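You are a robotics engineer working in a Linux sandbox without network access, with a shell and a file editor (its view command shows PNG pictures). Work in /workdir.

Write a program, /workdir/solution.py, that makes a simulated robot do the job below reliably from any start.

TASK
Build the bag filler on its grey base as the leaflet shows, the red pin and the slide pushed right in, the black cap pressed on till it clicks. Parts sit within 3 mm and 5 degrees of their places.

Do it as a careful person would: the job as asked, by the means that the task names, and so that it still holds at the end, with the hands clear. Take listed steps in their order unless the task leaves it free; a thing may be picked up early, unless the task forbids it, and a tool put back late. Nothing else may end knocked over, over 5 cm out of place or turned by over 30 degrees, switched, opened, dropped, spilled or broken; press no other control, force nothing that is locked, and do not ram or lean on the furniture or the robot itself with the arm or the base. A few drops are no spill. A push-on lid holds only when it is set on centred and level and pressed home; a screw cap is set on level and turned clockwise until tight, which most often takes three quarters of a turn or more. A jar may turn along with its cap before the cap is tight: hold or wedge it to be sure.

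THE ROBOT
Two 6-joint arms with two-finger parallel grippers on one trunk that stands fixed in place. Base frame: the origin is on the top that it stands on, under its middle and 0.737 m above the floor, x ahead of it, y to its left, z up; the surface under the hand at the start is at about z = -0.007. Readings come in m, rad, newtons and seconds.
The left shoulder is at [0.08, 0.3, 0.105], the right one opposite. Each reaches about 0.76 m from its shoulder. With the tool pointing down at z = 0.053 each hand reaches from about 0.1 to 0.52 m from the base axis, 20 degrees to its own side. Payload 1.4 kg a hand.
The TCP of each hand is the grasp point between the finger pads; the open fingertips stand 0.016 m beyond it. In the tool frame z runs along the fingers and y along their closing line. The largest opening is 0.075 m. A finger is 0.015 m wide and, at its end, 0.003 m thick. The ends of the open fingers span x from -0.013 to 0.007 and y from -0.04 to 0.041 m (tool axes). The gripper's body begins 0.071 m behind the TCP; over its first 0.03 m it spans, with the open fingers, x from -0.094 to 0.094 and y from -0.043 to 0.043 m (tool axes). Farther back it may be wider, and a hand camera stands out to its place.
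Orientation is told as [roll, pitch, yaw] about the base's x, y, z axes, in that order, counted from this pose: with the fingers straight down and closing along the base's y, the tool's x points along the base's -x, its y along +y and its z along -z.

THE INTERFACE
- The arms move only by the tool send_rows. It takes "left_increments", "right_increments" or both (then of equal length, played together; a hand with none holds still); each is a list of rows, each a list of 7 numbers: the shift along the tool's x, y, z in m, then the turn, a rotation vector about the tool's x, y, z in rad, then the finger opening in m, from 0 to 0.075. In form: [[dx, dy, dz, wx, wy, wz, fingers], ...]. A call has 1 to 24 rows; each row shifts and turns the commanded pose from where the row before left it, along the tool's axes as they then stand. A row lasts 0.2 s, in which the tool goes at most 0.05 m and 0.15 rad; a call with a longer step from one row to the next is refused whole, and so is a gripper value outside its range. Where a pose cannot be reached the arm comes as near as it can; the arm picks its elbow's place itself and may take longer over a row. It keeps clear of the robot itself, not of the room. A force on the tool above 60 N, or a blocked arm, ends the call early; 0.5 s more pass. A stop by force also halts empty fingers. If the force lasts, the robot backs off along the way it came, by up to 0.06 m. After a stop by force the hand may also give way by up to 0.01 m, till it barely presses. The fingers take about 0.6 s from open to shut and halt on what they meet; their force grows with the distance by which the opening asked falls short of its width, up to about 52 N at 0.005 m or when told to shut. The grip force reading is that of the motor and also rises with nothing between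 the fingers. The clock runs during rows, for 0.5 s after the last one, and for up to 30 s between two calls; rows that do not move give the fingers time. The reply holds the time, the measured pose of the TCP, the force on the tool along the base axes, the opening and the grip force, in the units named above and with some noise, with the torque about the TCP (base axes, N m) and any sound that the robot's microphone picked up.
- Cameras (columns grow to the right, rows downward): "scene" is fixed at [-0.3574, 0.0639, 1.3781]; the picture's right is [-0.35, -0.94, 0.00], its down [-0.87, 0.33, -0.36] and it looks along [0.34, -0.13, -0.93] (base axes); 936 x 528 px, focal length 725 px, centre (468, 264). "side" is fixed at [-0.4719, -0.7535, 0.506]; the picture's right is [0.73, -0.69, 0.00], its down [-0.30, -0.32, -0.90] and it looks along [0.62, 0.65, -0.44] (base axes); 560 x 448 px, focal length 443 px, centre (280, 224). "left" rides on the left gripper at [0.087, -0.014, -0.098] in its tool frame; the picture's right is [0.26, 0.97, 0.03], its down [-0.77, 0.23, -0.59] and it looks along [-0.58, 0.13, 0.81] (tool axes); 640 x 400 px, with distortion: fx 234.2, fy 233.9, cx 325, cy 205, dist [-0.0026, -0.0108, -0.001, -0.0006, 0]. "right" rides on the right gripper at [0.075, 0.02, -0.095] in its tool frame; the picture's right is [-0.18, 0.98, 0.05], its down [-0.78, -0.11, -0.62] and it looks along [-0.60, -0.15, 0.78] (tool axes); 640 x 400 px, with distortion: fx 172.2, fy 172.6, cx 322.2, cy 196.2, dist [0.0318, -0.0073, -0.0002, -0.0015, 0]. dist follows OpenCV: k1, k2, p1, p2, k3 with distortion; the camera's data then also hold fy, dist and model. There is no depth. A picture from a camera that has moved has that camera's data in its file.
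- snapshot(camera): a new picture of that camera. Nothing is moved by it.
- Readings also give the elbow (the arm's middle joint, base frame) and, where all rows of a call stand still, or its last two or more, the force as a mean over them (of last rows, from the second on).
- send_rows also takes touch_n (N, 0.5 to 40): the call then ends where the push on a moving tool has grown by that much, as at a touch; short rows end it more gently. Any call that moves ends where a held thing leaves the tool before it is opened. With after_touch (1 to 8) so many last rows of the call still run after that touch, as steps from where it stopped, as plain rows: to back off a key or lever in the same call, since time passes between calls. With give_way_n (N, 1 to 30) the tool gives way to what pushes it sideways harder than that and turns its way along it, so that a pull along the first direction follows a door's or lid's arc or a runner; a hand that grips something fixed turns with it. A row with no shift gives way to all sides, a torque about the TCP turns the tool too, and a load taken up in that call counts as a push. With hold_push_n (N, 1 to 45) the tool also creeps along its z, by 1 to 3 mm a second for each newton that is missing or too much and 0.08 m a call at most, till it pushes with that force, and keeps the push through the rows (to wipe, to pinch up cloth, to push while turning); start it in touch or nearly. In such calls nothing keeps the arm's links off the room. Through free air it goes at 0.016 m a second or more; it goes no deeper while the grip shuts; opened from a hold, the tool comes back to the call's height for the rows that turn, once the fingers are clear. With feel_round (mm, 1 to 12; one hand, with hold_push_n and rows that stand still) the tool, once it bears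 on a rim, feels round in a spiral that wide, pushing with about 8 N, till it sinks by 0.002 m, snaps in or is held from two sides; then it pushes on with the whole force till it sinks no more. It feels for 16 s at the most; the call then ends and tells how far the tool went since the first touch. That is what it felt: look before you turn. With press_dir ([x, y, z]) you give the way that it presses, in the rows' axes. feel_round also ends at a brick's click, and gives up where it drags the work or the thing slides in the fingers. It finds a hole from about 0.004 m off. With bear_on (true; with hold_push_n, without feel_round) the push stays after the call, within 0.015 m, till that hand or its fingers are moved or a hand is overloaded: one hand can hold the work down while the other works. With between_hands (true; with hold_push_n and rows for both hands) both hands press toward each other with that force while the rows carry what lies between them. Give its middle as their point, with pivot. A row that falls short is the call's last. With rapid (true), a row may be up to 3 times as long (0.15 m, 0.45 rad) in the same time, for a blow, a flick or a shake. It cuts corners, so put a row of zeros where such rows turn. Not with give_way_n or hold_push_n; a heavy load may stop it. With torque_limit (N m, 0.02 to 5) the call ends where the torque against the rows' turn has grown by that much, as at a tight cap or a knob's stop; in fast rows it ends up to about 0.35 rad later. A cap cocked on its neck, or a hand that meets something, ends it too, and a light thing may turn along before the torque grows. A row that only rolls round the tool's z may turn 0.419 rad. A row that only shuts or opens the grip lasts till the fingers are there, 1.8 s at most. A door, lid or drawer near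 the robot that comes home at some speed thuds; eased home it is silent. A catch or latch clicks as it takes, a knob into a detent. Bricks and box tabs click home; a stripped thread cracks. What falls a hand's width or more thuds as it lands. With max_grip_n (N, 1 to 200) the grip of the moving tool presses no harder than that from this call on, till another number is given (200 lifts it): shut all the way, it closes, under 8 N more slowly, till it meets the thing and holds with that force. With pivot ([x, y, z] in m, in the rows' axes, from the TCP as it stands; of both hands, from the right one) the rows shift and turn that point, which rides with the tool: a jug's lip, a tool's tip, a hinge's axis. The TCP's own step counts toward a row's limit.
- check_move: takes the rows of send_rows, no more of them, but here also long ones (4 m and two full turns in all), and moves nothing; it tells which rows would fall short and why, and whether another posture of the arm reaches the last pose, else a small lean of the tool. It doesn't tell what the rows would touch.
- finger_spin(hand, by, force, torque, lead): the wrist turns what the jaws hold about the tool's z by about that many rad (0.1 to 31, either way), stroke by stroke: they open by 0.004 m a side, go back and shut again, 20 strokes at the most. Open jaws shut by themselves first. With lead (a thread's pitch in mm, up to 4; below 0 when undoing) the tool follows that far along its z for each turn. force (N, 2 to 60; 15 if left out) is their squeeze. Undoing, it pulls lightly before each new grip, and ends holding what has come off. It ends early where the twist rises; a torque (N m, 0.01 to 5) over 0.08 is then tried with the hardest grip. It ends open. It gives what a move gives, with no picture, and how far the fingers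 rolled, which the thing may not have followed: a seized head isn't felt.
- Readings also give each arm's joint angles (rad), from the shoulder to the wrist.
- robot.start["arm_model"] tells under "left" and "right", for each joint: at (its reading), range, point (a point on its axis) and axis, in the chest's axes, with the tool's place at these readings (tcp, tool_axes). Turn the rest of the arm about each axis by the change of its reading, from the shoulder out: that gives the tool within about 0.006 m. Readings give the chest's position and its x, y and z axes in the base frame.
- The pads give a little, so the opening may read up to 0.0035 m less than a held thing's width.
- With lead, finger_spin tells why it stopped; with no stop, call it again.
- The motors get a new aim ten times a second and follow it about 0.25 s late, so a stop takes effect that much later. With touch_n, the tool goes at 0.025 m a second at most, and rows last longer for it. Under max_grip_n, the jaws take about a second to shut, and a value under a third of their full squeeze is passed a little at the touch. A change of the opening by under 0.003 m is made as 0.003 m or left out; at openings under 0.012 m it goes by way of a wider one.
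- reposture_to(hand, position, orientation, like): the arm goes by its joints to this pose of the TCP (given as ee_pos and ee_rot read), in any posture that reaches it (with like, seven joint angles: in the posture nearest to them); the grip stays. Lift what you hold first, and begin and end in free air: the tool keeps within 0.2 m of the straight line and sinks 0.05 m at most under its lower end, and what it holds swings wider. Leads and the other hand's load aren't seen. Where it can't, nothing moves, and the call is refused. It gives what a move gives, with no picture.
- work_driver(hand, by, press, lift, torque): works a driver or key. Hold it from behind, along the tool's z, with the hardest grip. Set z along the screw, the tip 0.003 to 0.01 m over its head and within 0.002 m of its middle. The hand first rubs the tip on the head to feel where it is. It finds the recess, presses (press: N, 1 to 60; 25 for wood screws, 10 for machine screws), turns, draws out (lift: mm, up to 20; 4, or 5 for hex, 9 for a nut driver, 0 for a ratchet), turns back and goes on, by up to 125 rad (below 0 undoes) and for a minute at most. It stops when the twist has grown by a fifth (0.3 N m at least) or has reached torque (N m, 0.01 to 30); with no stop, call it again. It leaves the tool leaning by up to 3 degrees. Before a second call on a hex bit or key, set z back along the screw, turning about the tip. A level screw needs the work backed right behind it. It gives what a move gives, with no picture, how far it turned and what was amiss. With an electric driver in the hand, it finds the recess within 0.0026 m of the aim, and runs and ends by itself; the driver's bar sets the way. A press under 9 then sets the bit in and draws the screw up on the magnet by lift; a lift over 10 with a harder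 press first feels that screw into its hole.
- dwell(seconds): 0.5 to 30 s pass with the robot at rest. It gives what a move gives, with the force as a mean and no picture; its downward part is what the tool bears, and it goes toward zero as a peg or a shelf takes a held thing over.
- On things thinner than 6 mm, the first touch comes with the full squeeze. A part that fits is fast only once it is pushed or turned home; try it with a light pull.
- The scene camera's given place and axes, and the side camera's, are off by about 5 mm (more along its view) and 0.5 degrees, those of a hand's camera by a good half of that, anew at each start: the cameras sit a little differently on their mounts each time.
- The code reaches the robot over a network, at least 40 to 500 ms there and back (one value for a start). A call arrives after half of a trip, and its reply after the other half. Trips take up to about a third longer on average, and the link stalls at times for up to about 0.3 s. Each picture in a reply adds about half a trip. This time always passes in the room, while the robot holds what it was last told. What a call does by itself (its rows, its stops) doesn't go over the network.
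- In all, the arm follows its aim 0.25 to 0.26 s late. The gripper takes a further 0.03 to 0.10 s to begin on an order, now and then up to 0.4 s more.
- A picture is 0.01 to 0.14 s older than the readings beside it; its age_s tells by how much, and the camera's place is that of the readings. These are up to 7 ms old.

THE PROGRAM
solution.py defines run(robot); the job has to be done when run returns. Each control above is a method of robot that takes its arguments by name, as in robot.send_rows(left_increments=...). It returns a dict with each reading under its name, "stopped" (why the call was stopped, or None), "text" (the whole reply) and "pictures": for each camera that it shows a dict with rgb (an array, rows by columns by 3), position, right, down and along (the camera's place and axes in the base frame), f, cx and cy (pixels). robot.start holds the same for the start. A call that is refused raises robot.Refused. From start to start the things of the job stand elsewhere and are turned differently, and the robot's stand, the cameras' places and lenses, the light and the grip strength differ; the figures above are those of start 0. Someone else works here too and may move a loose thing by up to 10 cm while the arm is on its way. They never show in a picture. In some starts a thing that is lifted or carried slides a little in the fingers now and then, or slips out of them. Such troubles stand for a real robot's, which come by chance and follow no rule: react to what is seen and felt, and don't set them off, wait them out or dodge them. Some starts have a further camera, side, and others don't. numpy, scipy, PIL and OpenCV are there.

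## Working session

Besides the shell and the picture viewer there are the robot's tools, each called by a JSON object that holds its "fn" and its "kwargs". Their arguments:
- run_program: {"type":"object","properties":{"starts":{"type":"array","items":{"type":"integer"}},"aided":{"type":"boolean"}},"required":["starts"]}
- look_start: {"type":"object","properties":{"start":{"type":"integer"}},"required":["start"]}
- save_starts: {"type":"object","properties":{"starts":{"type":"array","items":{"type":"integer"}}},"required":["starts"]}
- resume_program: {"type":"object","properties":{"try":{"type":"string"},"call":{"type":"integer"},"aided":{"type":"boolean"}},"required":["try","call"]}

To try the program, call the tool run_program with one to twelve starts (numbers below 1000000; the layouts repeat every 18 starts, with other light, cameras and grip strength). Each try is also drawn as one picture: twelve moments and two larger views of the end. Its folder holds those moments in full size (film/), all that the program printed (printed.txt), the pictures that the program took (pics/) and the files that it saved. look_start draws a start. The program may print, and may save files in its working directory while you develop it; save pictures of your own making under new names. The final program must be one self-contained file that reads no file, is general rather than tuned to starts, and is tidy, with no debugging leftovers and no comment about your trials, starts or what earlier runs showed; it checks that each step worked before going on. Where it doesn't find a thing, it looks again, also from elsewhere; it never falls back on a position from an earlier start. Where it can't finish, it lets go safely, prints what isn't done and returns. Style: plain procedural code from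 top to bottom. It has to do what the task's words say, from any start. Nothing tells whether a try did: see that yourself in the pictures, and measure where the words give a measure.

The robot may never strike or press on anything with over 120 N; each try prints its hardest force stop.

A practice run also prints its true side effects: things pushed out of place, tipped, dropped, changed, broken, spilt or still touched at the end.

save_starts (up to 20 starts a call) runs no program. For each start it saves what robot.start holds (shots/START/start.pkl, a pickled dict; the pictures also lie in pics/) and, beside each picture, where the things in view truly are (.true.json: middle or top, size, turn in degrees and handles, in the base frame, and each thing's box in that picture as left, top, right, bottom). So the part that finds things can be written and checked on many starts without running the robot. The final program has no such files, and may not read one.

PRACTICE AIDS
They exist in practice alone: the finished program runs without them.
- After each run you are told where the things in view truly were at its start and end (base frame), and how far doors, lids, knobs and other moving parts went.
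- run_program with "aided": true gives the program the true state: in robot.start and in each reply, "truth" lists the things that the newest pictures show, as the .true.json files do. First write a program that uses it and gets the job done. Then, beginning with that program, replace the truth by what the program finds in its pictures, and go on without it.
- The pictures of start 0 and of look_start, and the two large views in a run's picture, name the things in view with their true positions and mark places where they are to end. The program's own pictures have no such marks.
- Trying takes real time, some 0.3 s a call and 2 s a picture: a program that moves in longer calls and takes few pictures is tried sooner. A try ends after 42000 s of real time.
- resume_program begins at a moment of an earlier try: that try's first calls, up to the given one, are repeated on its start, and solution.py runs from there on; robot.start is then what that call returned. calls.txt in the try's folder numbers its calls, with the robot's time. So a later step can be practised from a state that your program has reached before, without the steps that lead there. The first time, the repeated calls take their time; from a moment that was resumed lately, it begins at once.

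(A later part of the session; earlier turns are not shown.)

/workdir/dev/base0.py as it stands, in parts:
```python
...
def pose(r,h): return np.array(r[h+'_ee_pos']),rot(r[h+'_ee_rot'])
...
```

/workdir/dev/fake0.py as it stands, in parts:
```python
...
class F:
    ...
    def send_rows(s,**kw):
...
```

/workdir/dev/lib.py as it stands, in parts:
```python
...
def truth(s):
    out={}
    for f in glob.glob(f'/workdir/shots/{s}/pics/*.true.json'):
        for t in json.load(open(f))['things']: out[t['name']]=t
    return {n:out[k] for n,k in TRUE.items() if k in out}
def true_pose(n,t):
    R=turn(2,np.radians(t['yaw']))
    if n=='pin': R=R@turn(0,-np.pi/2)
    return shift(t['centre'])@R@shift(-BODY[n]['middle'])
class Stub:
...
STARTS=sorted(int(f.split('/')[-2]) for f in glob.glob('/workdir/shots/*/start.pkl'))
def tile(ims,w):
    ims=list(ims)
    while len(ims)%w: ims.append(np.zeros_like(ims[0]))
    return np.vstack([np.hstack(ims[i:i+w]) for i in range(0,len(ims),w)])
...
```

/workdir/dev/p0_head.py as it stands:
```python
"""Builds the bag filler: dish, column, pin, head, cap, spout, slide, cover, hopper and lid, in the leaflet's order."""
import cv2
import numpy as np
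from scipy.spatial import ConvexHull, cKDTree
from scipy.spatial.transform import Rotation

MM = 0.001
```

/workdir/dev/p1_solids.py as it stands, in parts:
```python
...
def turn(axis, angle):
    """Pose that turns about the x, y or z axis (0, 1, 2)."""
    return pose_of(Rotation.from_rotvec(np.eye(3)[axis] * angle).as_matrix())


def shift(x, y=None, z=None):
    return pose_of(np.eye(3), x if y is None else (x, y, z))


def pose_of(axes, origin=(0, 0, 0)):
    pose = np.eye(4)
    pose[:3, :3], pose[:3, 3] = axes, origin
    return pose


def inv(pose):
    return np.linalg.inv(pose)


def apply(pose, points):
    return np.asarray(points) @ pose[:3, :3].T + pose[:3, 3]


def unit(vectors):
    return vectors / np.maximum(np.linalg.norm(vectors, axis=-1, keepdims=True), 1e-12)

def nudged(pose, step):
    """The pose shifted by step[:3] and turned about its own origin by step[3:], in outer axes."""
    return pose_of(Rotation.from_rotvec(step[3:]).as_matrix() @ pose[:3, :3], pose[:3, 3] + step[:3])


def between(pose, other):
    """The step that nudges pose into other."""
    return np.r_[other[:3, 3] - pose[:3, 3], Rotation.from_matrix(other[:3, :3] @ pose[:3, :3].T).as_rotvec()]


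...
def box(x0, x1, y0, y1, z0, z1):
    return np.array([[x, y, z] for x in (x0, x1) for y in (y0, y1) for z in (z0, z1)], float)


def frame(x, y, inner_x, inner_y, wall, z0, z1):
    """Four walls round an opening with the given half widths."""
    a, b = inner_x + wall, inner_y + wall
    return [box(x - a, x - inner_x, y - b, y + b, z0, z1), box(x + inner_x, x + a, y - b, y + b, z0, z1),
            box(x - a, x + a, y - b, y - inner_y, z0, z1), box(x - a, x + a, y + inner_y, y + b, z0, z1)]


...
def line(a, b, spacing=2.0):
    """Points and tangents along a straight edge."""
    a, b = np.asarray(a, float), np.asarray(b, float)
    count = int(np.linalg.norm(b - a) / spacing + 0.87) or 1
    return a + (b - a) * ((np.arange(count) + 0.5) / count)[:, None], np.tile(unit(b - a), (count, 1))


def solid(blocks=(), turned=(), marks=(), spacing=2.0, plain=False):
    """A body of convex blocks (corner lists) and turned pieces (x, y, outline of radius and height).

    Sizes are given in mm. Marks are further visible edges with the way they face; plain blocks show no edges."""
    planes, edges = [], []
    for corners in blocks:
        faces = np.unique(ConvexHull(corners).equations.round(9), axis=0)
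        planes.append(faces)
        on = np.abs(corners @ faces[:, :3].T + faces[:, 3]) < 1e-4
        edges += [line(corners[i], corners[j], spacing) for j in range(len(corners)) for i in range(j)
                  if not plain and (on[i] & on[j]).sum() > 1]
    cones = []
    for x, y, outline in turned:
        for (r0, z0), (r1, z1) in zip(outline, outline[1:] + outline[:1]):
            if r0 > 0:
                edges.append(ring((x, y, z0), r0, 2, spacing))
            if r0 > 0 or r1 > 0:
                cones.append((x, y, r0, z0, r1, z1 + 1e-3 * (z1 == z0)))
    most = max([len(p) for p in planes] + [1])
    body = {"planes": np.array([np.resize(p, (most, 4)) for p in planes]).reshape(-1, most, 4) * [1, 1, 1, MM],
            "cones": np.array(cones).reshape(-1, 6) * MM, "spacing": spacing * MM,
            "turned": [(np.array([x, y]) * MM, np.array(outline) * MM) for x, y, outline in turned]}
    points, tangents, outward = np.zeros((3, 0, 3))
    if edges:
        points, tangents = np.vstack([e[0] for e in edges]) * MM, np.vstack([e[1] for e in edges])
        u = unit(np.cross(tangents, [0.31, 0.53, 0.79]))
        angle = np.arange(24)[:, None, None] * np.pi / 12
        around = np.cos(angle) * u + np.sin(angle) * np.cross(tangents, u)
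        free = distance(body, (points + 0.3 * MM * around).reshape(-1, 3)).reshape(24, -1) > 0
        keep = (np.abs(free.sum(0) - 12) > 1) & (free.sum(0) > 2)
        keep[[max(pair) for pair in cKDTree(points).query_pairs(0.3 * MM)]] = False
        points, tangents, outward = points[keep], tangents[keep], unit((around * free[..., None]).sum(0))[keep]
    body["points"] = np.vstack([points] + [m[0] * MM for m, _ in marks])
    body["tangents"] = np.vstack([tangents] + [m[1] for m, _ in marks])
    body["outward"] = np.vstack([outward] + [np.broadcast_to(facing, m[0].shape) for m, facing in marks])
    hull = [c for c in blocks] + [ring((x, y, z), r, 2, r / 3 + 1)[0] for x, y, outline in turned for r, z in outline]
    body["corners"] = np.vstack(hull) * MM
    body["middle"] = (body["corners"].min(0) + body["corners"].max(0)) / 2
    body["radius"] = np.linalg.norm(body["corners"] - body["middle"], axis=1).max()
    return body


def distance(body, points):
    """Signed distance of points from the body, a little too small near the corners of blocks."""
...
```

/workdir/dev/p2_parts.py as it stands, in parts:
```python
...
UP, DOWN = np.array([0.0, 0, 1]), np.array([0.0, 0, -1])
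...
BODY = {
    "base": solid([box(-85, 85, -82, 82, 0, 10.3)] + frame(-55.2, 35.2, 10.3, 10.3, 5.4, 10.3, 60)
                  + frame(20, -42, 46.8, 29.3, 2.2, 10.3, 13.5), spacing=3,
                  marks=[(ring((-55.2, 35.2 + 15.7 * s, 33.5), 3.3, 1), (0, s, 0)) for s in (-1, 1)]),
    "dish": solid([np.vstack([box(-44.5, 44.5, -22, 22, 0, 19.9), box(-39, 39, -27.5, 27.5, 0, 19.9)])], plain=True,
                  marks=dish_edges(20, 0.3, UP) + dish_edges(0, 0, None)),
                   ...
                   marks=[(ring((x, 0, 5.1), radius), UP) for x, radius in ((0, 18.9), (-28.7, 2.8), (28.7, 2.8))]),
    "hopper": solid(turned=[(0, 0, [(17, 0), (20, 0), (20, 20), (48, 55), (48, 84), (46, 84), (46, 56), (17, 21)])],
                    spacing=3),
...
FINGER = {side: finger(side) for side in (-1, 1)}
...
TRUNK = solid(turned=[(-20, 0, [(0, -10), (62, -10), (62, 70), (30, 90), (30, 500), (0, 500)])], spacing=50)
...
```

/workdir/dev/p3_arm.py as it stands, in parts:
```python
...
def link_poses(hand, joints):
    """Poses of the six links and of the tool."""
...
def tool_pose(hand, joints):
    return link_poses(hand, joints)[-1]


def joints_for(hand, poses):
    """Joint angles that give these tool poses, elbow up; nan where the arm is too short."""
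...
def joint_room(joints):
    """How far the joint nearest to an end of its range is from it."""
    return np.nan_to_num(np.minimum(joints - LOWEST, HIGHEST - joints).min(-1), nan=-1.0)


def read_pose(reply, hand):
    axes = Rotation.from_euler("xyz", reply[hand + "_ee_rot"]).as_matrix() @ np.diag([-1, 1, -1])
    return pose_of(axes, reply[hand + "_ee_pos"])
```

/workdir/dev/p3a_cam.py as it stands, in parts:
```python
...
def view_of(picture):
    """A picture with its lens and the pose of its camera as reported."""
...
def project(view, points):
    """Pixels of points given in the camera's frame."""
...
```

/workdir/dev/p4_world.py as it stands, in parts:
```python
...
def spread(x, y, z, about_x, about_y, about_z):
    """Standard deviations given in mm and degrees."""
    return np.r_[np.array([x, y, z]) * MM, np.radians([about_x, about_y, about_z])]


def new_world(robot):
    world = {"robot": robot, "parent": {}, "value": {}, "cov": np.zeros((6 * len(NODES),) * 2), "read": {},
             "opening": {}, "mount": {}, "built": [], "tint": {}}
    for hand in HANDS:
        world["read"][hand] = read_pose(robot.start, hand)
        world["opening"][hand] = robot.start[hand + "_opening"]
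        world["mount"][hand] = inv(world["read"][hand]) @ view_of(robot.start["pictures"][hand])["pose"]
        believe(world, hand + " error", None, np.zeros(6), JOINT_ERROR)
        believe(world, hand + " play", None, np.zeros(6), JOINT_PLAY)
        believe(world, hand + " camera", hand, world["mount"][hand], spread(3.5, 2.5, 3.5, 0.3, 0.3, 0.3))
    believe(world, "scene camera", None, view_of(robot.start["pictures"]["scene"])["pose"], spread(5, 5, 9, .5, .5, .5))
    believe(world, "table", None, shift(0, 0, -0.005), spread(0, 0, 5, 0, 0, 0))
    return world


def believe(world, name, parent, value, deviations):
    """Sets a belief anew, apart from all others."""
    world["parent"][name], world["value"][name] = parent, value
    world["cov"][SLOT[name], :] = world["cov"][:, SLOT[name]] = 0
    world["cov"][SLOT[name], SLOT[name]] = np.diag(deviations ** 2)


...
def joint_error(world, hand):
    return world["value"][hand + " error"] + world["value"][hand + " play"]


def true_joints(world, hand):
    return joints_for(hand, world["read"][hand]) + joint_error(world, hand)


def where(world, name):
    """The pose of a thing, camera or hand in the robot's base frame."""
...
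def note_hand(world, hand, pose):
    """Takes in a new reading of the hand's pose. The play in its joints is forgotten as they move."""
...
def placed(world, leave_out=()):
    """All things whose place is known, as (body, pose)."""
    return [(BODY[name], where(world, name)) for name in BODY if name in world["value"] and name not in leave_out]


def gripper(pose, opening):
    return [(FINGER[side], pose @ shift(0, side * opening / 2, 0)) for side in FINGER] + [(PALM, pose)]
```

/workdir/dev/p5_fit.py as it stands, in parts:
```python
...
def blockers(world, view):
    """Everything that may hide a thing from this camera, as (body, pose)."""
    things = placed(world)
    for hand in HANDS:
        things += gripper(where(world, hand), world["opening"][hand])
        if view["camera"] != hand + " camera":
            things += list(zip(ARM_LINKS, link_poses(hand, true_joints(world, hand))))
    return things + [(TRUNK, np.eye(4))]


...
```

View /workdir/v/a.png

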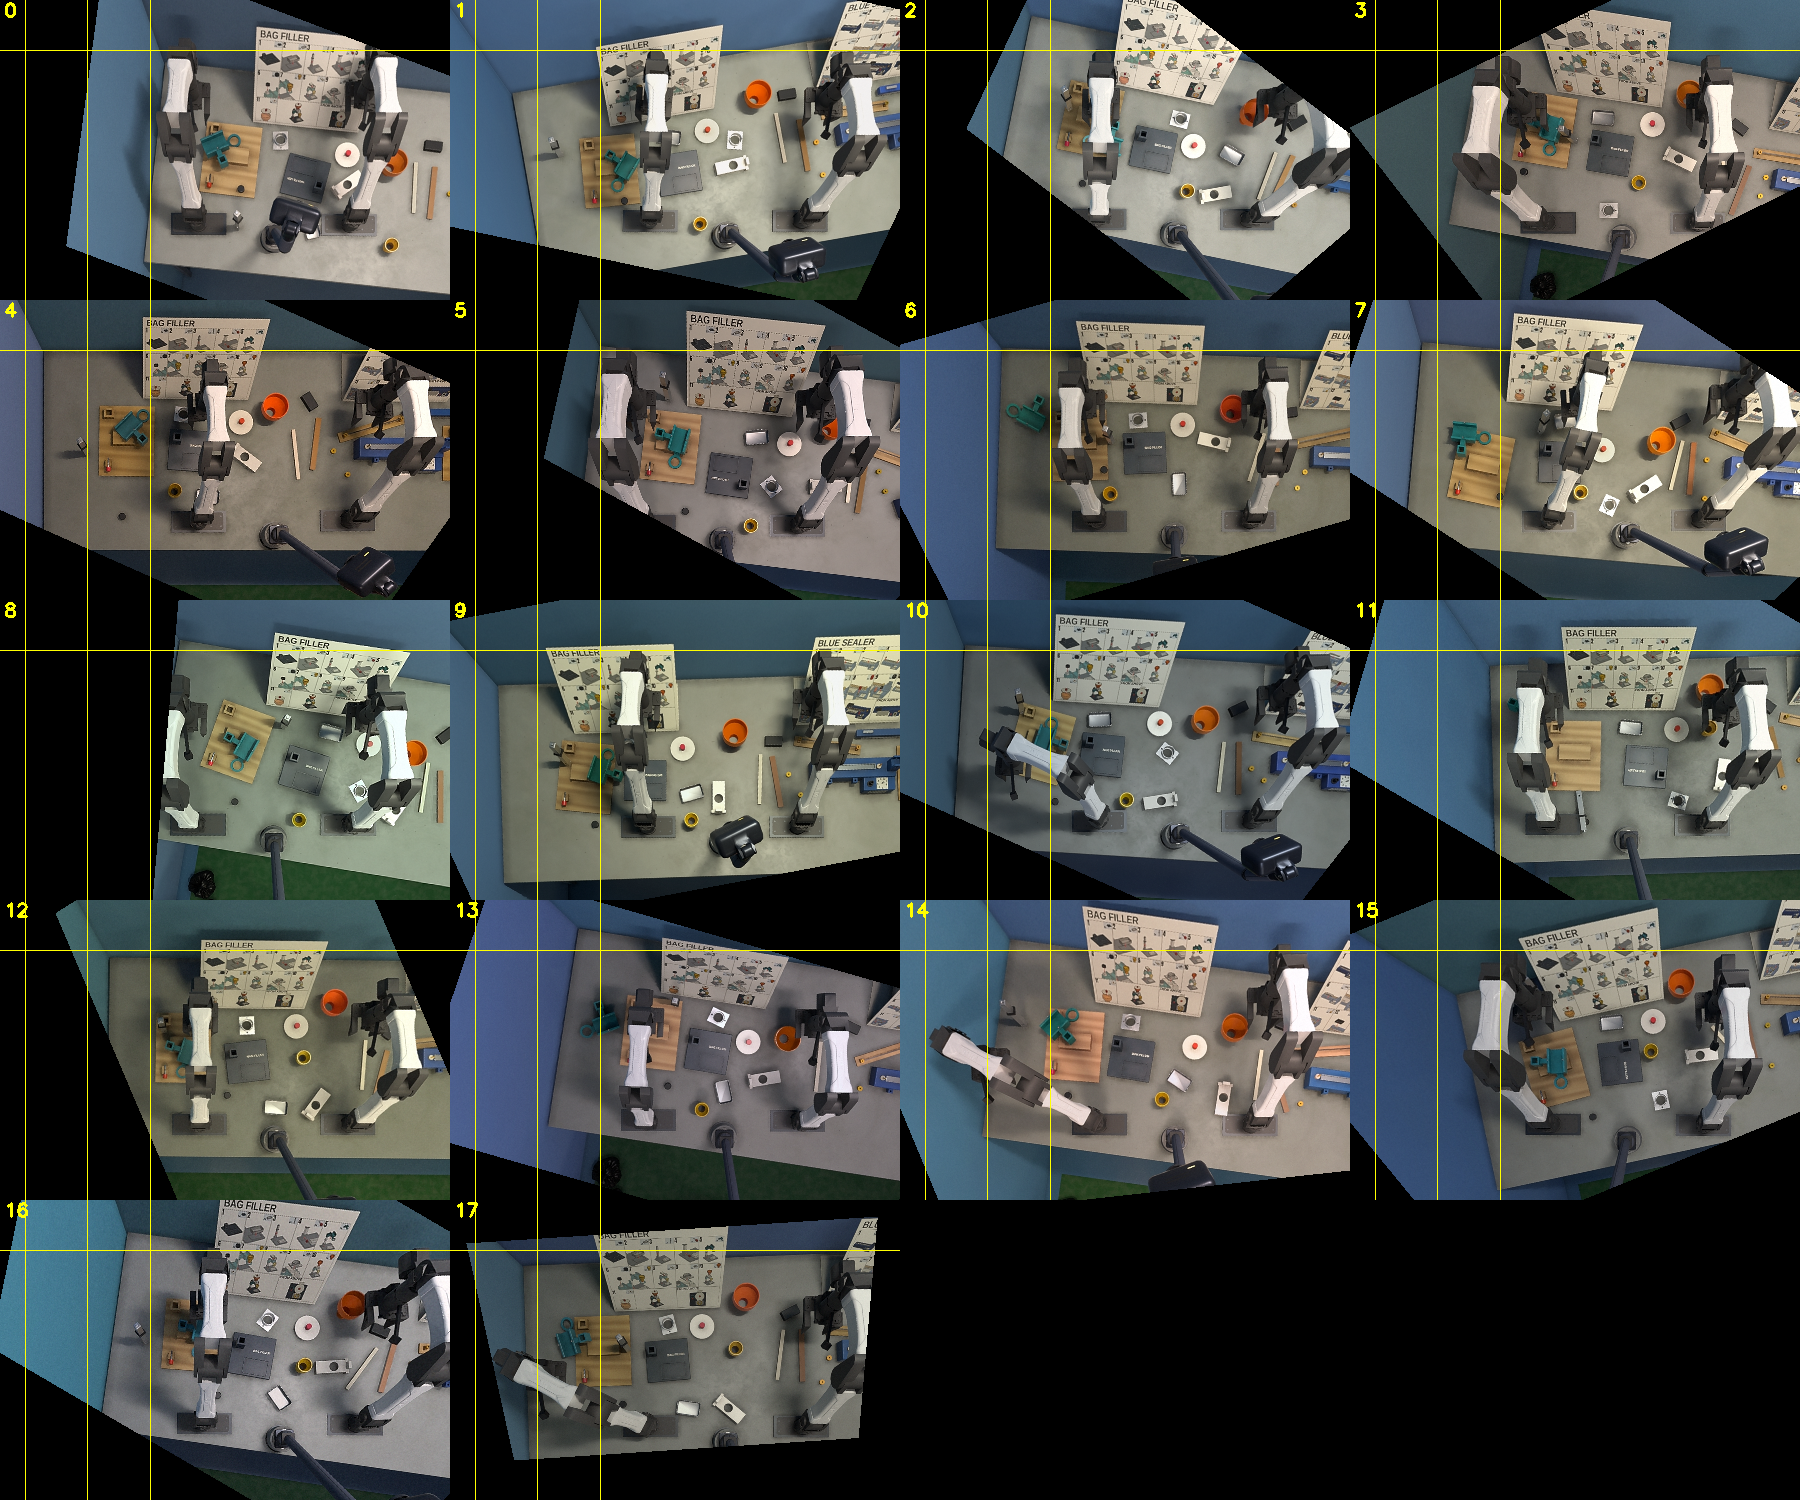

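```bash
cd /workdir/dev
python3 - <<'E'
import re
s=open('p1_solids.py').read()
s=s.replace('''    planes, edges = [], []
    for corners in blocks:
        faces = np.unique(ConvexHull(corners).equations.round(9), axis=0)
        planes.append(faces)
        on = np.abs(corners @ faces[:, :3].T + faces[:, 3]) < 1e-4
        edges += [line(corners[i], corners[j], spacing) for j in range(len(corners)) for i in range(j)
                  if not plain and (on[i] & on[j]).sum() > 1]
''','''    planes, edges = [], []
    for corners in blocks:
        faces = np.unique(ConvexHull(corners).equations.round(9), axis=0)
        planes.append(faces)
        on = np.abs(corners @ faces[:, :3].T + faces[:, 3]) < 1e-4
        edges += [line(corners[i], corners[j], spacing) for j in range(len(corners)) for i in range(j)
                  if (on[i] & on[j]).sum() > 1]
''').replace('''    if edges:
        points, tangents = np.vstack''','''    if not plain:
        points, tangents = np.vstack''').replace('''    body["middle"] =''','''    body["skin"] = thinned(np.vstack(list(blocks) + [e[0] for e in edges]), 4 * spacing) * MM
    body["middle"] =''').replace('''def solid(''','''def thinned(points, spacing):
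    return points[np.unique(np.round(points / spacing), axis=0, return_index=True)[1]]


def solid(''').replace('''def apply(pose, points):
    return np.asarray(points) @ pose[:3, :3].T + pose[:3, 3]
''','''def apply(pose, points):
    """Points in outer axes; for many poses, a list of points for each."""
    if pose.ndim > 2:
        return points @ np.swapaxes(pose[..., :3, :3], -1, -2) + pose[..., None, :3, 3]
    return np.asarray(points) @ pose[:3, :3].T + pose[:3, 3]
''').replace('''    pose = np.eye(4)
    pose[:3, :3], pose[:3, 3] = axes, origin
    return pose
''','''    pose = np.tile(np.eye(4), np.broadcast_shapes(np.shape(axes)[:-2], np.shape(origin)[:-1]) + (1, 1))
    pose[..., :3, :3], pose[..., :3, 3] = axes, origin
    return pose
''').replace('''    """Pose that turns about the x, y or z axis (0, 1, 2)."""
    return pose_of(Rotation.from_rotvec(np.eye(3)[axis] * angle).as_matrix())''','''    """Pose that turns about the x, y or z axis (0, 1, 2); many angles give many poses."""
    return pose_of(Rotation.from_rotvec(np.multiply.outer(angle, np.eye(3)[axis])).as_matrix())''').replace('''    return pose_of(Rotation.from_rotvec(step[3:]).as_matrix() @ pose[:3, :3], pose[:3, 3] + step[:3])''','''    return pose_of(Rotation.from_rotvec(step[..., 3:]).as_matrix() @ pose[..., :3, :3], pose[..., :3, 3] + step[..., :3])''').replace('''    return np.r_[other[:3, 3] - pose[:3, 3], Rotation.from_matrix(other[:3, :3] @ pose[:3, :3].T).as_rotvec()]''','''    turned = Rotation.from_matrix(other[..., :3, :3] @ np.swapaxes(pose[..., :3, :3], -1, -2))
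    return np.concatenate([other[..., :3, 3] - pose[..., :3, 3], turned.as_rotvec()], -1)''')
open('p1_solids.py','w').write(s)
s=open('p2_parts.py').read()
i=s.index('PALM =')
s=s[:i]+'''PALM = solid([box(-96, 8, -50, 50, -92, -62), box(-77, -11, -33, 33, -200, -92)], plain=True, spacing=10)
ARM_LINKS = [solid([box(*sides)], plain=True, spacing=10) for sides in (
    (-40, 55, -42, 42, -110, 35), (-35, 35, -40, 40, -30, 295), (-40, 275, -35, 35, 20, 95), (-30, 105, -35, 35, -35, 65))]
STAND = [(solid(blocks, turned, plain=True, spacing=20), np.eye(4)) for blocks, turned in (
    ([], [(0, 0, [(0, -10), (54, -10), (54, 50), (42, 55), (42, 115), (0, 115)])]),
    ([np.vstack([box(-28, 18, -22, 22, 100, 101), box(-168, -122, -22, 22, 540, 541)])], []),
    ([box(-170, -55, -60, 60, 600, 715), box(-168, -122, -22, 22, 540, 600)], []),
    ([box(15, 105, 185, 415, -10, 6)], []), ([box(15, 105, -415, -185, -10, 6)], []))]
'''
open('p2_parts.py','w').write(s)
s=open('p5_fit.py').read()
s=s.replace('''    things = placed(world)
    for hand in HANDS:
        things += gripper(where(world, hand), world["opening"][hand])
        if view["camera"] != hand + " camera":
            things += list(zip(ARM_LINKS, link_poses(hand, true_joints(world, hand))))
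    return things + [(TRUNK, np.eye(4))]
''','''    things = placed(world) + STAND
    for hand in HANDS:
        things += gripper(where(world, hand), world["opening"][hand])
        things += arm_links(world, hand)[:2 if view["camera"] == hand + " camera" else None]
    return things
''')
open('p5_fit.py','w').write(s)
s=open('p4_world.py').read()
s+='''def arm_links(world, hand):
    return list(zip(ARM_LINKS, link_poses(hand, true_joints(world, hand))))


'''
open('p4_world.py','w').write(s)
E
cat > t.py <<'E'
from lib import *
ims=[]
for s in [s for s in STARTS if 'side' in Stub(s).start['pictures']][:3:2]:
    w=new_world(Stub(s)); v=view_of(w['robot'].start['pictures']['side']); k=1.6
    im=cv2.resize(((v['rgb']/255)**.6*255).astype('u1')[...,::-1],None,fx=k,fy=k)
    th=STAND+sum([gripper(where(w,h),0.075)+arm_links(w,h) for h in HANDS],[])
    for b,p in th:
        P=np.vstack([line(a,c,0.004)[0] for pl in b['planes'] for cs in [b['corners'][np.abs((b['corners']@pl[:,:3].T+pl[:,3]).max(1))<1e-5]] for i,a in enumerate(cs) for c in cs[:i] if ((np.abs(pl[:,:3]@a+pl[:,3])<1e-6)&(np.abs(pl[:,:3]@c+pl[:,3])<1e-6)).sum()>1]+[b['corners']])
        for u in (project(v,apply(inv(v['pose'])@p,P))+.5)*k: cv2.circle(im,tuple(int(x) for x in u),0,(0,255,255),-1)
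    ims.append(cv2.resize(im,(896,716)))
cv2.imwrite('/workdir/v/a.png',tile(ims,2)); print({n:len(b['skin']) for n,b in BODY.items()},len(FINGER[1]['skin']))
E
python3 t.py
```

```text
{'base': 186, 'dish': 80, 'column': 114, 'pin': 21, 'head': 287, 'cap': 36, 'spout': 104, 'slide': 136, 'cover': 116, 'hopper': 104, 'lid': 92, 'board': 92, 'leaflet': 67} 124
```

View /workdir/v/a.png

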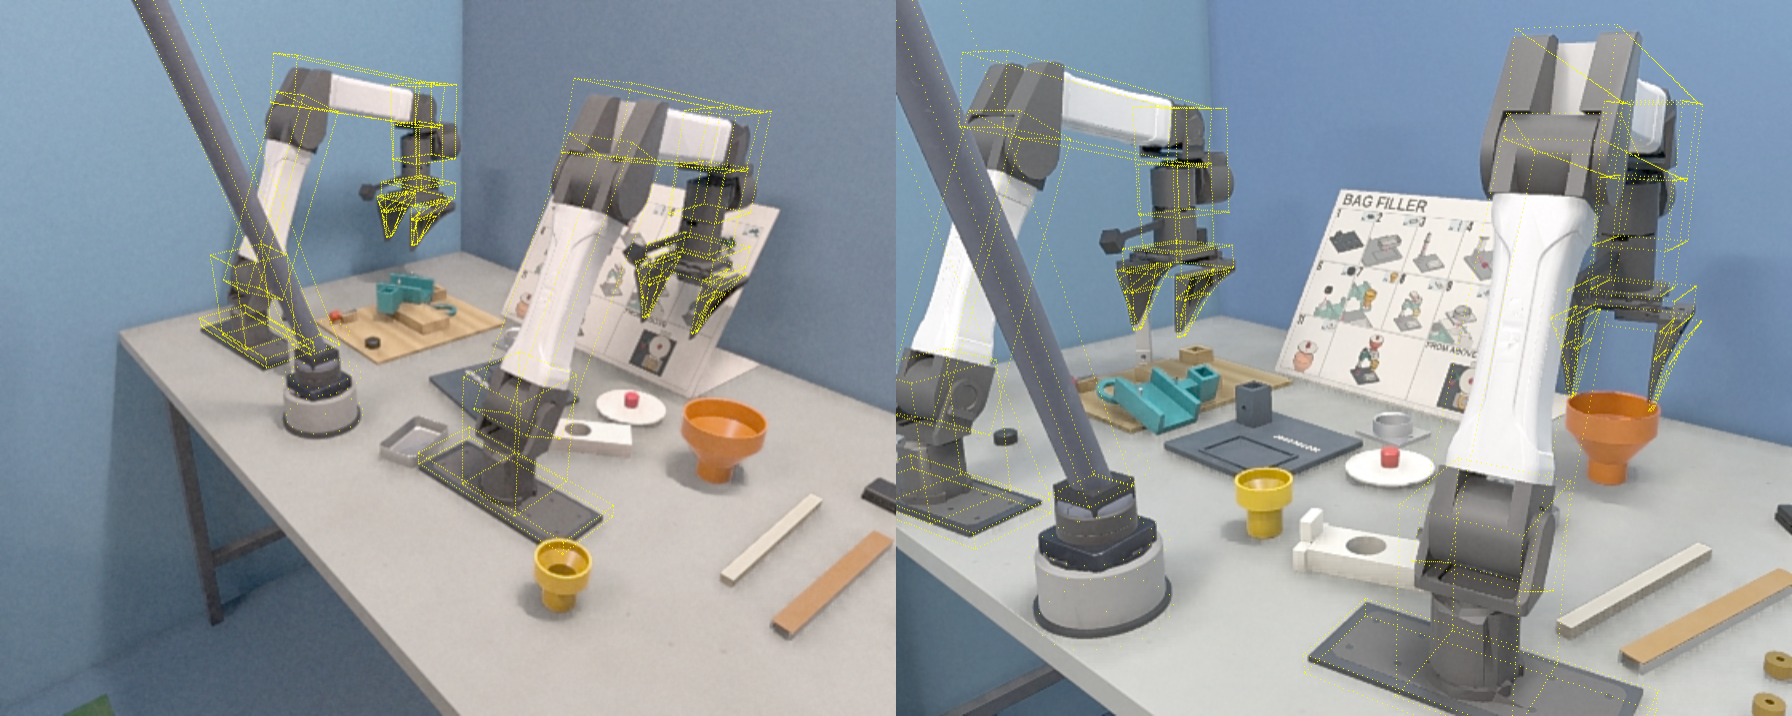

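```bash
cd /workdir/dev
sed -i 's/box(-168, -122, -22, 22, 540, 541)/box(-180, -128, -22, 22, 540, 541)/; s/box(-168, -122, -22, 22, 540, 600)/box(-180, -128, -22, 22, 540, 600)/; s/(-35, 35, -40, 40, -30, 295)/(-35, 35, -44, 44, -30, 295)/; s/(-30, 105, -35, 35, -35, 65)/(-30, 105, -35, 35, -35, 75)/; s/\[(17, 0), (20, 0), (20, 20), (48, 55), (48, 84), (46, 84), (46, 56), (17, 21)\]/[(18, 0), (20, 0), (20, 28), (48, 60), (48, 84), (46, 84), (46, 61), (18, 29)]/' p2_parts.py
cat > p6_room.py <<'E'
# ---------------------------------------------------------------- room to move

def balls(radius, centres):
    return np.c_[np.array(centres, float), np.full(len(centres), radius)] * MM


LINK_BALLS = {1: balls(52, [(0, 0, z) for z in range(130, 280, 45)]),
              2: balls(48, [(x, 0, 55) for x in range(0, 250, 49)]),
              3: balls(46, [(35, 0, 10), (74, 0, 0), (74, 0, 40)])}
PALM_BALLS = np.vstack([balls(26, [(x, y, -80) for x in (-75, -44, -12) for y in (-28, 0, 28)]),
                        balls(41, [(-44, 0, -115), (-44, 0, -150)])])
BAY = solid([box(-900, -500, -900, 500, -50, 900), box(-900, 1200, 105, 500, -50, 900),
             box(590, 1200, -125, 105, -50, 280)], plain=True, spacing=100)
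TABLE = solid([box(-2000, 2000, -2000, 2000, -500, 0)], plain=True, spacing=500)


def hand_balls(world, hand, opening):
    """Balls that cover the gripper and its camera, in the tool's frame."""
    camera = world["mount"][hand][:3, 3] / MM
    fingers = [FINGER[side]["skin"] / MM + [0, side * opening / MM / 2, 0] for side in FINGER]
    stalk = np.linspace(camera, (-11, 0, -135), 5)
    return np.vstack([PALM_BALLS, balls(28, [camera]), balls(16, stalk), balls(0, np.vstack(fingers))])


def held_by(world, hand):
    return next((name for name in BODY if world["parent"].get(name) == hand), None)


def surroundings(world, leave_out=()):
    """All that stands still, as (body, pose). The side wall of the leaflet's bay lies beyond all things."""
    things = placed(world, list(leave_out) + [held_by(world, hand) for hand in HANDS]) + STAND
    if "leaflet" in world["value"]:
        bay = where(world, "leaflet")
        middles = [apply(pose, body["middle"]) for body, pose in things]
        things.append((BAY, bay @ shift(min(0.0, apply(inv(bay), middles)[:, 0].min() + 0.41), 0, 0)))
    return things + [(TABLE, where(world, "table"))]


def other_arm(world, hand):
    other = OTHER[hand]
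    held = held_by(world, other)
    return (gripper(where(world, other), world["opening"][other]) + arm_links(world, other)
            + [(CAMERA, where(world, other + " camera"))] + ([(BODY[held], where(world, held))] if held else []))


def gaps(things, points, radii, far=0.05):
    """For each set of balls, the least gap to the things, up to far."""
    flat, reach = points.reshape(-1, 3), np.broadcast_to(radii, points.shape[:-1]).ravel()
    result, squares = np.full(len(flat), far), np.einsum("ij,ij->i", flat, flat)
    for body, pose in things:
        middle = apply(pose, body["middle"])
        near = np.flatnonzero(squares - 2 * flat @ middle + middle @ middle < (body["radius"] + reach + far) ** 2)
        if len(near):
            result[near] = np.minimum(result[near], distance(body, apply(inv(pose), flat[near])) - reach[near])
    return result.reshape(points.shape[:-1]).min(-1)


def room(hand, joints, carried, things):
    """For each row of joint angles, the least gap between the things and the arm with the balls that it carries."""
    links = link_poses(hand, joints)
    ends = apply(links[-1], carried[:, :3])
    points = np.concatenate([ends] + [apply(links[i], b[:, :3]) for i, b in LINK_BALLS.items()], 1)
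    result = gaps(things, points, np.concatenate([carried[:, 3]] + [b[:, 3] for b in LINK_BALLS.values()]))
    for link, low, high, radius in ((0, -0.11, 0.0, 0.062), (1, 0.0, 0.264, 0.052)):
        local = (ends - links[link][:, None, :3, 3]) @ links[link][:, :3, :3]
        local[..., 2] -= np.clip(local[..., 2], low, high)
        result = np.minimum(result, (np.linalg.norm(local, axis=2) - carried[:, 3]).min(1) - radius)
    return result


def carried_by(world, hand, opening):
    carried, held = hand_balls(world, hand, opening), held_by(world, hand)
    if held:
        carried = np.vstack([carried, balls(0, apply(world["value"][held], BODY[held]["skin"]) / MM)])
    return carried


def densely(start, end, step=0.02):
    return np.linspace(start, end, int(np.abs(end - start).max() / step) + 2)


def route(world, hand, goal, opening):
    """Corners of a free way, in joint angles, from where the arm is to the goal; None if none is found."""
    ends = np.array([true_joints(world, hand), goal])
    carried = carried_by(world, hand, max(opening, world["opening"][hand]))
    things = surroundings(world) + other_arm(world, hand) + [(TABLE, where(world, "table") @ shift(0, 0, 0.02))]
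    tight, places = room(hand, ends, carried, things) - 1.5 * MM, tool_pose(hand, ends)[:, :3, 3]

    def free(joints):
        away = np.linalg.norm(tool_pose(hand, joints)[:, None, :3, 3] - places, axis=2)
        return room(hand, joints, carried, things) > np.minimum((tight + 0.12 * away).min(1), 0.018)

    if free(densely(*ends, 0.04)).all():
        return ends
    for width in (0.5, 1.0, 1.5):
        share = np.clip(world["dice"].uniform(-0.4, 1.4, (160, 1)), 0, 1)
        detour = world["dice"].normal([0, -0.3, -0.15, 0.1, 0, 0], [0.2, 0.3, 0.3, 0.3, 0.2, 0.2], (160, 6))
        nodes = ends[0] + share * (ends[1] - ends[0]) + width * detour * world["dice"].uniform(0.3, 1, (160, 1))
        nodes = nodes[joint_room(nodes - joint_error(world, hand)) > 0.05]
        nodes = np.vstack([ends, nodes[free(nodes)]])
        lengths, checked = np.linalg.norm((nodes[:, None] - nodes) * [1, 1, 1, .6, .6, .3], axis=2) ** 1.3 + 0.1, set()
        for _ in range(120):
            before = dijkstra(lengths, indices=1, return_predecessors=True)[1]
            way = [0]
            while before[way[-1]] >= 0:
                way.append(before[way[-1]])
            if way[-1] != 1:
                break
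            for a, b in zip(way, way[1:]):
                if (a, b) not in checked and not free(densely(nodes[a], nodes[b], 0.04)).all():
                    lengths[a, b] = lengths[b, a] = np.inf
                    break
                checked.add((a, b))
            else:
                return nodes[way]
    return None


E
cat > p7_move.py <<'E'
# ---------------------------------------------------------------- moving

PARKED = np.array([0.0, -0.6, 0.2, 1.4, 0.0, 0.0])


def take_in(world, reply):
    world["reply"] = reply
    for hand in HANDS:
        note_hand(world, hand, read_pose(reply, hand))
        world["opening"][hand] = reply[hand + "_opening"]


def lead(world, hand):
    """How far the commanded joint angles lie beyond the measured ones."""
    return joints_for(hand, world["aim"][hand]) - joints_for(hand, world["read"][hand])


def send(world, hand, aims, **options):
    """Commands the poses, one a row. Gives what was amiss, or None."""
    for first in range(0, len(aims), 24):
        poses = np.concatenate([world["aim"][hand][None], aims[first:first + 24]])
        rows = np.c_[between(np.eye(4), inv(poses[:-1]) @ poses[1:]), np.full(len(poses) - 1, world["jaws"][hand])]
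        reply = world["robot"].send_rows(**{hand + "_increments": rows.tolist()}, **options)
        take_in(world, reply)
        amiss = reply["stopped"] or ("out of reach" if "out of reach" in reply["text"] else None)
        world["aim"][hand] = world["read"][hand] if amiss else poses[-1]
        if amiss:
            return amiss
    return None


def drive(world, hand, legs, ahead, pace=1.0, **options):
    """Plays legs, each a dense list of true joint angles, with the command so much ahead. Rests between legs."""
    aims, last = [], world["aim"][hand]
    for leg in legs:
        poses = np.concatenate([last[None], tool_pose(hand, leg - joint_error(world, hand) + ahead)])
        steps = between(poses[:-1], poses[1:])
        lengths = np.maximum(np.linalg.norm(steps[:, :3], axis=1) / 0.045, np.linalg.norm(steps[:, 3:], axis=1) / 0.135)
        ends = np.cumsum(lengths + 1e-9)
        stops = np.linspace(0, ends[-1], int(ends[-1] / pace) + 2)[1:]
        index = np.minimum(np.searchsorted(ends, stops), len(ends) - 1)
        share = 1 - (ends[index] - stops) / (lengths[index] + 1e-9)
        aims += [last] * bool(aims) + list(nudged(poses[index], steps[index] * share[:, None]))
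        last = aims[-1]
    return send(world, hand, np.array(aims), **options)


def straight(hand, start, end):
    """Joint angles along the straight way between two tool poses."""
    return joints_for(hand, nudged(start, np.linspace(0, 1, 25)[1:, None] * between(start, end)))


def reachable(world, hand, joints, spare=0.0):
    return joint_room(joints - joint_error(world, hand)) > spare


def missed_by(world, hand, pose):
    """How far the hand is from the pose, with a degree counted as a millimetre and a half."""
    miss = between(where(world, hand), pose)
    return np.linalg.norm(miss * [1, 1, 1, 0.085, 0.085, 0.085])


def glide(world, hand, pose, within=1.5 * MM, pace=0.5):
    """Goes straight to the pose, and makes up for the joints' sag until it is there. Tells whether it is."""
    for _ in range(4):
        if missed_by(world, hand, pose) < within:
            break
        leg = straight(hand, where(world, hand), pose)
        ahead = np.clip(lead(world, hand), -0.06, 0.06)
        if not reachable(world, hand, leg).all() or drive(world, hand, [leg], ahead, pace):
            return False
    return missed_by(world, hand, pose) < within + 4 * MM


def travel(world, hand, goal, opening=None):
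    """Takes the arm round all obstacles to the joint angles. Tells whether it got there."""
    world["jaws"][hand] = world["jaws"][hand] if opening is None else opening
    for _ in range(3):
        corners = route(world, hand, goal, world["jaws"][hand])
        if corners is not None:
            legs = [densely(a, b) for a, b in zip(corners, corners[1:])]
            if not drive(world, hand, legs, np.zeros(6)):
                return True
    return False


def park(world, hand):
    return np.abs(true_joints(world, hand) - PARKED).max() < 0.2 or travel(world, hand, PARKED)


def set_jaws(world, hand, opening, **options):
    world["jaws"][hand] = opening
    send(world, hand, world["aim"][hand][None], **options)


E
cat > p9_grips.py <<'E'
# ---------------------------------------------------------------- where each part goes and how it may be held

def about_z(count):
    return turn(2, np.arange(count) * 2 * np.pi / count)


def grips(point, heading, width, opening, tilts, cost=0.0, best=0, frame=np.eye(4)):
    """Ways to pinch a point (mm), closing along a heading in the frame's xy plane, tilted from straight down."""
    level = shift(np.array(point) * MM) @ frame @ turn(2, np.radians(heading - 90)) @ turn(1, np.pi)
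    return [{"pose": level @ turn(2, flip) @ turn(1, np.radians(tilt)) @ shift(0, 0, -8 * MM), "width": width * MM,
             "opening": opening * MM, "cost": cost + ((abs(tilt) - best) / 45) ** 2}
            for flip in (0, np.pi) for tilt in range(tilts[0], tilts[1] + 1, 8)]


def place(parent, origin, depth, symmetry, holds, axes=np.eye(4), way=UP):
    """A part's pose on its parent; it comes in against the way, over the depth (mm)."""
    return {"parent": parent, "pose": shift(np.array(origin) * MM) @ axes, "depth": depth * MM, "way": np.array(way),
            "turns": about_z(symmetry), "grips": holds}


PARTS = {
    "dish": place("base", (20, -42, 10.3), 3.2, 2, grips((0, 0, 15), 90, 56, 75, (-48, 48))),
    "column": place("base", (-55.2, 35.2, 10.3), 49.7, 2,
                    [g for heading in (0, 90) for g in grips((0, 0, 132), heading, 20, 55, (-80, 80), best=25)
                     + grips((0, 0, 80), heading, 20, 55, (-96, 96), 0.3, best=60)]),
    "pin": place("base", (-55.2, 4.5, 33.5), 39, 24, grips((0, 0, 7), 0, 18, 34, (-72, 72), best=30, frame=turn(0, np.pi / 2)),
                 turn(0, -np.pi / 2), (0, -1, 0)),
    "head": place("column", (0, 0, 85), 61, 1, grips((0, 0, 46), 90, 30.8, 60, (-56, 56))),
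    "cap": place("column", (0, 0, 158), 10, 24, grips((0, 0, 12), 90, 28, 55, (-48, 48))),
    "spout": place("head", (75.3, -77.2, -27), 34, 24, grips((0, 0, 46), 90, 54, 75, (-56, 56))),
    "slide": place("head", (75.3, 0.6, 31.8), 20.7, 1, grips((0, -51, 33), 90, 11, 40, (-48, 48))
                   + grips((0, -51, 33), 0, 26.6, 55, (-48, 48), 0.5)),
    "cover": place("head", (75.3, 0, 52.5), 11.5, 2,
                   [g for heading in range(30, 151, 15) for g in grips((0, 0, 17.5), heading, 47.2, 66, (-48, 48))]),
    "hopper": place("cover", (0, 0, 5.1), 17, 24, grips((47, 0, 76), 0, 2, 30, (-56, 56))),
    "lid": place("hopper", (0, 0, 78), 6, 24, grips((0, 0, 22), 90, 19, 50, (-48, 48))),
}
BACK = shift(0, 0, -0.045)
HOVER = 0.015


def goal_of(world, name):
    """Where the part belongs; a parent that is not built yet counts as built."""
    parent = PARTS[name]["parent"]
    below = where(world, parent) if parent in world["built"] else goal_of(world, parent)
    return below @ PARTS[name]["pose"]


def way_out(world, name):
    return where(world, "base")[:3, :3] @ PARTS[name]["way"]


def usable_grips(world, name):
    """The part's grips in which nothing but the pads touches it."""
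    def clear(grip):
        carried = hand_balls(world, "left", grip["width"] + 5 * MM)
        return gaps([(BODY[name], np.eye(4))], apply(grip["pose"], carried[:, :3]), carried[:, 3]) > 0.3 * MM
    return [grip for grip in PARTS[name]["grips"] if clear(grip)]


def site(world, hand, name, holds, poses, lift):
    """What it costs to hold the part in each grip at each pose, and to move it by the lift from there.

    Gives the costs by pose, grip and symmetric turn, as far as reach goes, and the tool poses."""
    tools = poses[:, None, None] @ PARTS[name]["turns"] @ np.array([grip["pose"] for grip in holds])[:, None]
    joints = joints_for(hand, np.array([tools, tools @ BACK, shift(lift) @ tools])) - joint_error(world, hand)
    spare = joint_room(joints).min(0)
    strain = np.nan_to_num(joints[0] / [4, 3, 9, 9, 1.5, 3.5]) ** 2
    costs = np.where(spare > 0.06, strain.sum(-1) + 3 * np.maximum(0.25 - spare, 0), np.inf)
    return {"costs": costs, "tools": tools, "poses": poses, "lift": lift, "checked": np.zeros(costs.shape, bool)}


def cramped(world, hand, name, grip, pose, tool, lift, things):
    """The added cost of working there between the things: none where there is ample room, inf where none."""
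    stages = np.array([tool, tool @ shift(0, 0, -0.015), tool @ BACK, shift(lift) @ tool])
    carried = hand_balls(world, hand, grip["opening"])
    free = room(hand, joints_for(hand, stages), carried, things)
    beside = gaps([(BODY[name], pose)], apply(stages[:3], carried[:, :3]), carried[:, 3]).min()
    raised = gaps([thing for thing in things if thing[0] is not TABLE], apply(stages[3], carried[:, :3]), carried[:, 3])
    if min(free.min(), beside) < 1 * MM:
        return np.inf
    return (max(0.0, 1 - min(raised, free[1]) / 0.012) ** 2 + max(0.0, 1 - beside / 0.006) ** 2
            + 0.5 * max(0.0, 1 - free.min() / 0.004) ** 2)


def free_spots(world, name):
    """Upright poses of the part on free table between the arms, at all turns that differ."""
    body, things = BODY[name], surroundings(world, [name])[:-1]
    spots = np.array([(x, y, 0) for x in np.arange(0.14, 0.47, 0.03) for y in np.arange(-0.21, 0.52, 0.03)])
    spots = spots[spots[:, 1] > min(pose[1, 3] for _, pose in placed(world))]
    turns = turn(2, np.arange(0, 359 / len(PARTS[name]["turns"]), 30) * np.pi / 180)
    poses = (where(world, "table") @ shift(spots)[:, None] @ turns @ shift(-body["middle"] * [1, 1, 0])).reshape(-1, 4, 4)
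    footprint = np.vstack([body["skin"], body["skin"] * [1, 1, 0], body["skin"] * [0.5, 0.5, 0]])
    poses = poses[gaps(things, apply(poses, thinned(footprint, 0.015)), 0.0) > 0.025]
    return poses[world["dice"].permutation(len(poses))[:160]]


def plan_carry(world, name, barred=()):
    """The best way to take the part to its place, or to a spot from which a new grip can take it there.

    Gives the hand, the grip, the part's pose as seen from that grip, and that of the spot if there is one."""
    holds, things = usable_grips(world, name), surroundings(world, [name])
    prices = np.array([grip["cost"] for grip in holds])
    stops = {"here": (where(world, name)[None], UP * 0.05), "spot": (free_spots(world, name), UP * 0.04),
             "there": (goal_of(world, name)[None], way_out(world, name) * (PARTS[name]["depth"] + HOVER))}
    sites = {(hand, key): site(world, hand, name, holds, *stop) for hand in HANDS for key, stop in stops.items()}
    hands = list(HANDS)
    for _ in range(4000):
        cost = {key: np.array([sites[hand, key]["costs"].min(2) for hand in hands]) for key in stops}
        direct = cost["here"] + 1.5 * (cost["there"] + prices)
        first, second = cost["here"] + cost["spot"] + prices, cost["spot"] + 1.5 * (cost["there"] + prices)
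        by_spot = first.min((0, 2)) + second.min((0, 2)) + 1.5
        if direct.min() <= by_spot.min(initial=np.inf):
            h, _, g = np.unravel_index(direct.argmin(), direct.shape)
            total, visits = direct.min(), [(h, "there", 0, g), (h, "here", 0, g)]
        else:
            spot = by_spot.argmin()
            (h, g), (h2, g2) = (np.unravel_index(c[:, spot].argmin(), c[:, spot].shape) for c in (first, second))
            total, visits = by_spot.min(), [(h2, "there", 0, g2), (h, "here", 0, g), (h2, "spot", spot, g2), (h, "spot", spot, g)]
        if not np.isfinite(total):
            return None
        for visit_hand, key, p, visit_grip in visits:
            at = sites[hands[visit_hand], key]
            index = p, visit_grip, at["costs"][p, visit_grip].argmin()
            if not at["checked"][index]:
                at["checked"][index] = True
                at["costs"][index] += cramped(world, hands[visit_hand], name, holds[visit_grip], at["poses"][p],
                                              at["tools"][index], at["lift"], things)
                break
        else:
            tools = {key: sites[hands[h], key]["tools"][p, g, sites[hands[h], key]["costs"][p, g].argmin()]
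                     for visit_hand, key, p, visit_grip in visits if (visit_hand, visit_grip) == (h, g)}
            end = "there" if len(visits) == 2 else "spot"
            return {"hand": hands[h], "grip": holds[g], "cost": total, "direct": end == "there",
                    "start": tools["here"] @ inv(holds[g]["pose"]), "end": tools[end] @ inv(holds[g]["pose"])}
    return None


E
python3 - <<'E'
s=open('p0_head.py').read()
s=s.replace('from scipy.spatial import','from scipy.sparse.csgraph import dijkstra\nfrom scipy.spatial import'); open('p0_head.py','w').write(s)
s=open('p2_parts.py').read()
s=s.replace('ARM_LINKS =','CAMERA = solid([box(-20, 20, -20, 20, -25, 15)], plain=True, spacing=10)\nARM_LINKS =')+'\n\n'; open('p2_parts.py','w').write(s)
s=open('p4_world.py').read()
s=s.replace('''"opening": {}, "mount": {}, "built": [], "tint": {}}''','''"aim": {}, "opening": {}, "jaws": {}, "mount": {}, "built": ["base"], "dice": np.random.default_rng(0)}''')
s=s.replace('''        world["read"][hand] = read_pose(robot.start, hand)
''','''        world["read"][hand] = world["aim"][hand] = read_pose(robot.start, hand)
        world["jaws"][hand] = 0.075
''')
open('p4_world.py','w').write(s)
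E
echo "p0_head p1_solids p2_parts p3_arm p3a_cam p4_world p5_fit p6_room p7_move p9_grips" > order.txt
cat >> lib.py <<'E'
LAYOUTS=[0,1,2,3,4,5,24,7,8,9,10,11,12,13,14,15,16,17]
def true_world(s):
    w=new_world(Stub(s)); T={}
    for k in STARTS:
        if k%18==s%18: T={**truth(k),**T}
    T.update(truth(s)); z=T['base']['foot_top_z'][0]; w['value']['table']=shift(0,0,z); d=spread(1,1,.3,.2,.2,1)
    for n,t in T.items():
        p=true_pose(n,t)
        if n=='column' and t['tilt']>45: p=shift(t['centre'])@turn(2,np.radians(t['yaw']))@turn(0,np.pi/2)@shift(-BODY[n]['middle'])
        if n in('board','leaflet'): p[2,3]=z
        believe(w,n,'table',shift(0,0,-z)@p,d)
    if 'board' not in T: believe(w,'board','table',shift(where(w,'pin')[:3,3]*[1,1,0])@turn(2,np.radians(T['pin']['yaw']))@shift(.0705,.126,0),d)
    if 'leaflet' not in T: believe(w,'leaflet','table',shift(where(w,'base')[:3,3]*[1,1,0]+[.33,0,0])@turn(2,-1.62),d)
    return w
E
cat > t.py <<'E'
from lib import *
for s in LAYOUTS:
    w=true_world(s); out=[]; t0=time.time()
    for n in PARTS:
        txt=''
        for k in range(3):
            p=plan_carry(w,n)
            if p is None: txt+='NONE'; break
            z=p['grip']['pose'][:3,2]
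            txt+=f"{p['hand'][0]}{np.degrees(np.arccos(abs(z[2]))):.0f}"+(f":{p['cost']:.1f}" if p['direct'] else '>')
            if p['direct']: break
            w['value'][n]=inv(where(w,'table'))@p['end']
        believe(w,n,PARTS[n]['parent'],PARTS[n]['pose'],spread(1,1,1,1,1,1)); w['built'].append(n); out.append(f'{txt:>13}')
    print(f'{s%18:2d}',*out,f'{time.time()-t0:.0f}s',flush=True)
E
timeout 550 python3 t.py
```

```text
 0          NONE   r32>l40:0.6          NONE       r32:1.8       l32:1.4       r16:0.9       r32:4.1       r24:1.5       r32:1.3       r40:2.3 2s
 1        l0:0.3       l32:0.7          NONE          NONE    l0>l24:1.0       l24:1.0       l24:2.4       l24:1.8   r24>l32:1.2       l40:2.4 4s
 2        r8:0.3       l32:0.2       l42:1.1          NONE       l24:0.8       l16:0.4       r32:2.2       r40:2.5       r40:1.3       r40:2.1 3s
 3       l16:0.8       l48:1.9       l42:1.2    l0>l40:3.1       l24:0.8       l16:0.6       r24:1.9       l24:1.7       r40:1.3       r40:2.1 3s
 4    r32>l0:0.3       l40:0.4          NONE          NONE       l24:0.7       l16:0.4    l0>l16:2.0    l0>l24:1.4       l32:1.0       l40:2.0 6s
 5        r0:0.4       l48:1.2          NONE       l32:1.5       r24:1.0       l24:1.2       r24:3.6       r24:1.6       r32:1.0       r40:2.1 3s
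 6        l0:0.4       l24:0.1       l42:1.7          NONE       l24:0.7       r32:1.3       l48:3.5       l24:2.8       r40:1.4       l40:2.3 3s
 7       l16:1.1       l32:0.3          NONE          NONE       l24:1.0       l16:0.5       l24:2.4       l24:1.8       l40:1.3       l40:2.1 2s
 8        r0:0.2       r32:0.3          NONE       r32:1.1       r24:0.8       r24:1.0       r24:3.6       r24:2.6       r32:1.1       r40:2.0 2s
 9        l8:0.6       l40:1.2          NONE          NONE       l24:1.1       l16:1.5    r0>l24:2.7       l32:2.8       l40:1.5       l40:2.6 2s
10        l0:0.5       l40:0.3       l42:1.7          NONE       l24:0.8        l8:0.7    l0>l24:2.2       l24:1.6       l32:1.2       l40:2.0 2s
11       r16:0.6       l56:2.2          NONE       l32:1.5       r24:1.0       r16:0.7       r24:2.0       l24:1.6       r32:1.0       r40:2.1 3s
12        l0:0.3       l32:0.2          NONE    l0>l24:2.0       l24:0.8       l16:0.8       l24:1.9   l24>l24:1.7       r40:1.3       l40:2.2 8s
13        l0:0.4       l32:0.2       l42:1.2   l16>l48:4.0       l24:0.9       l16:0.6       r24:2.0       r40:4.7       r40:1.3       r40:2.1 4s
14        l0:0.4       l32:0.3       l42:1.5          NONE       l24:0.8       l16:0.4    r0>l24:2.3    l8>l24:1.5   r16>l32:1.0       l40:2.1 6s
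15       l16:0.6       l40:0.8          NONE          NONE       r32:1.2   r40>l16:0.4       r32:2.4       l24:1.8       r32:1.0       r40:2.1 4s
16        l0:0.4   l24>l24:0.2       l42:1.2          NONE    l0>l24:0.7       l16:0.4    r0>r32:2.2   r32>l24:1.5       r40:1.3       l40:2.1 6s
17       l16:0.5   l24>l24:0.2          NONE          NONE       l24:1.1       l16:0.4       l24:2.4    l8>l24:1.4       l40:1.3       l40:2.2 7s
```

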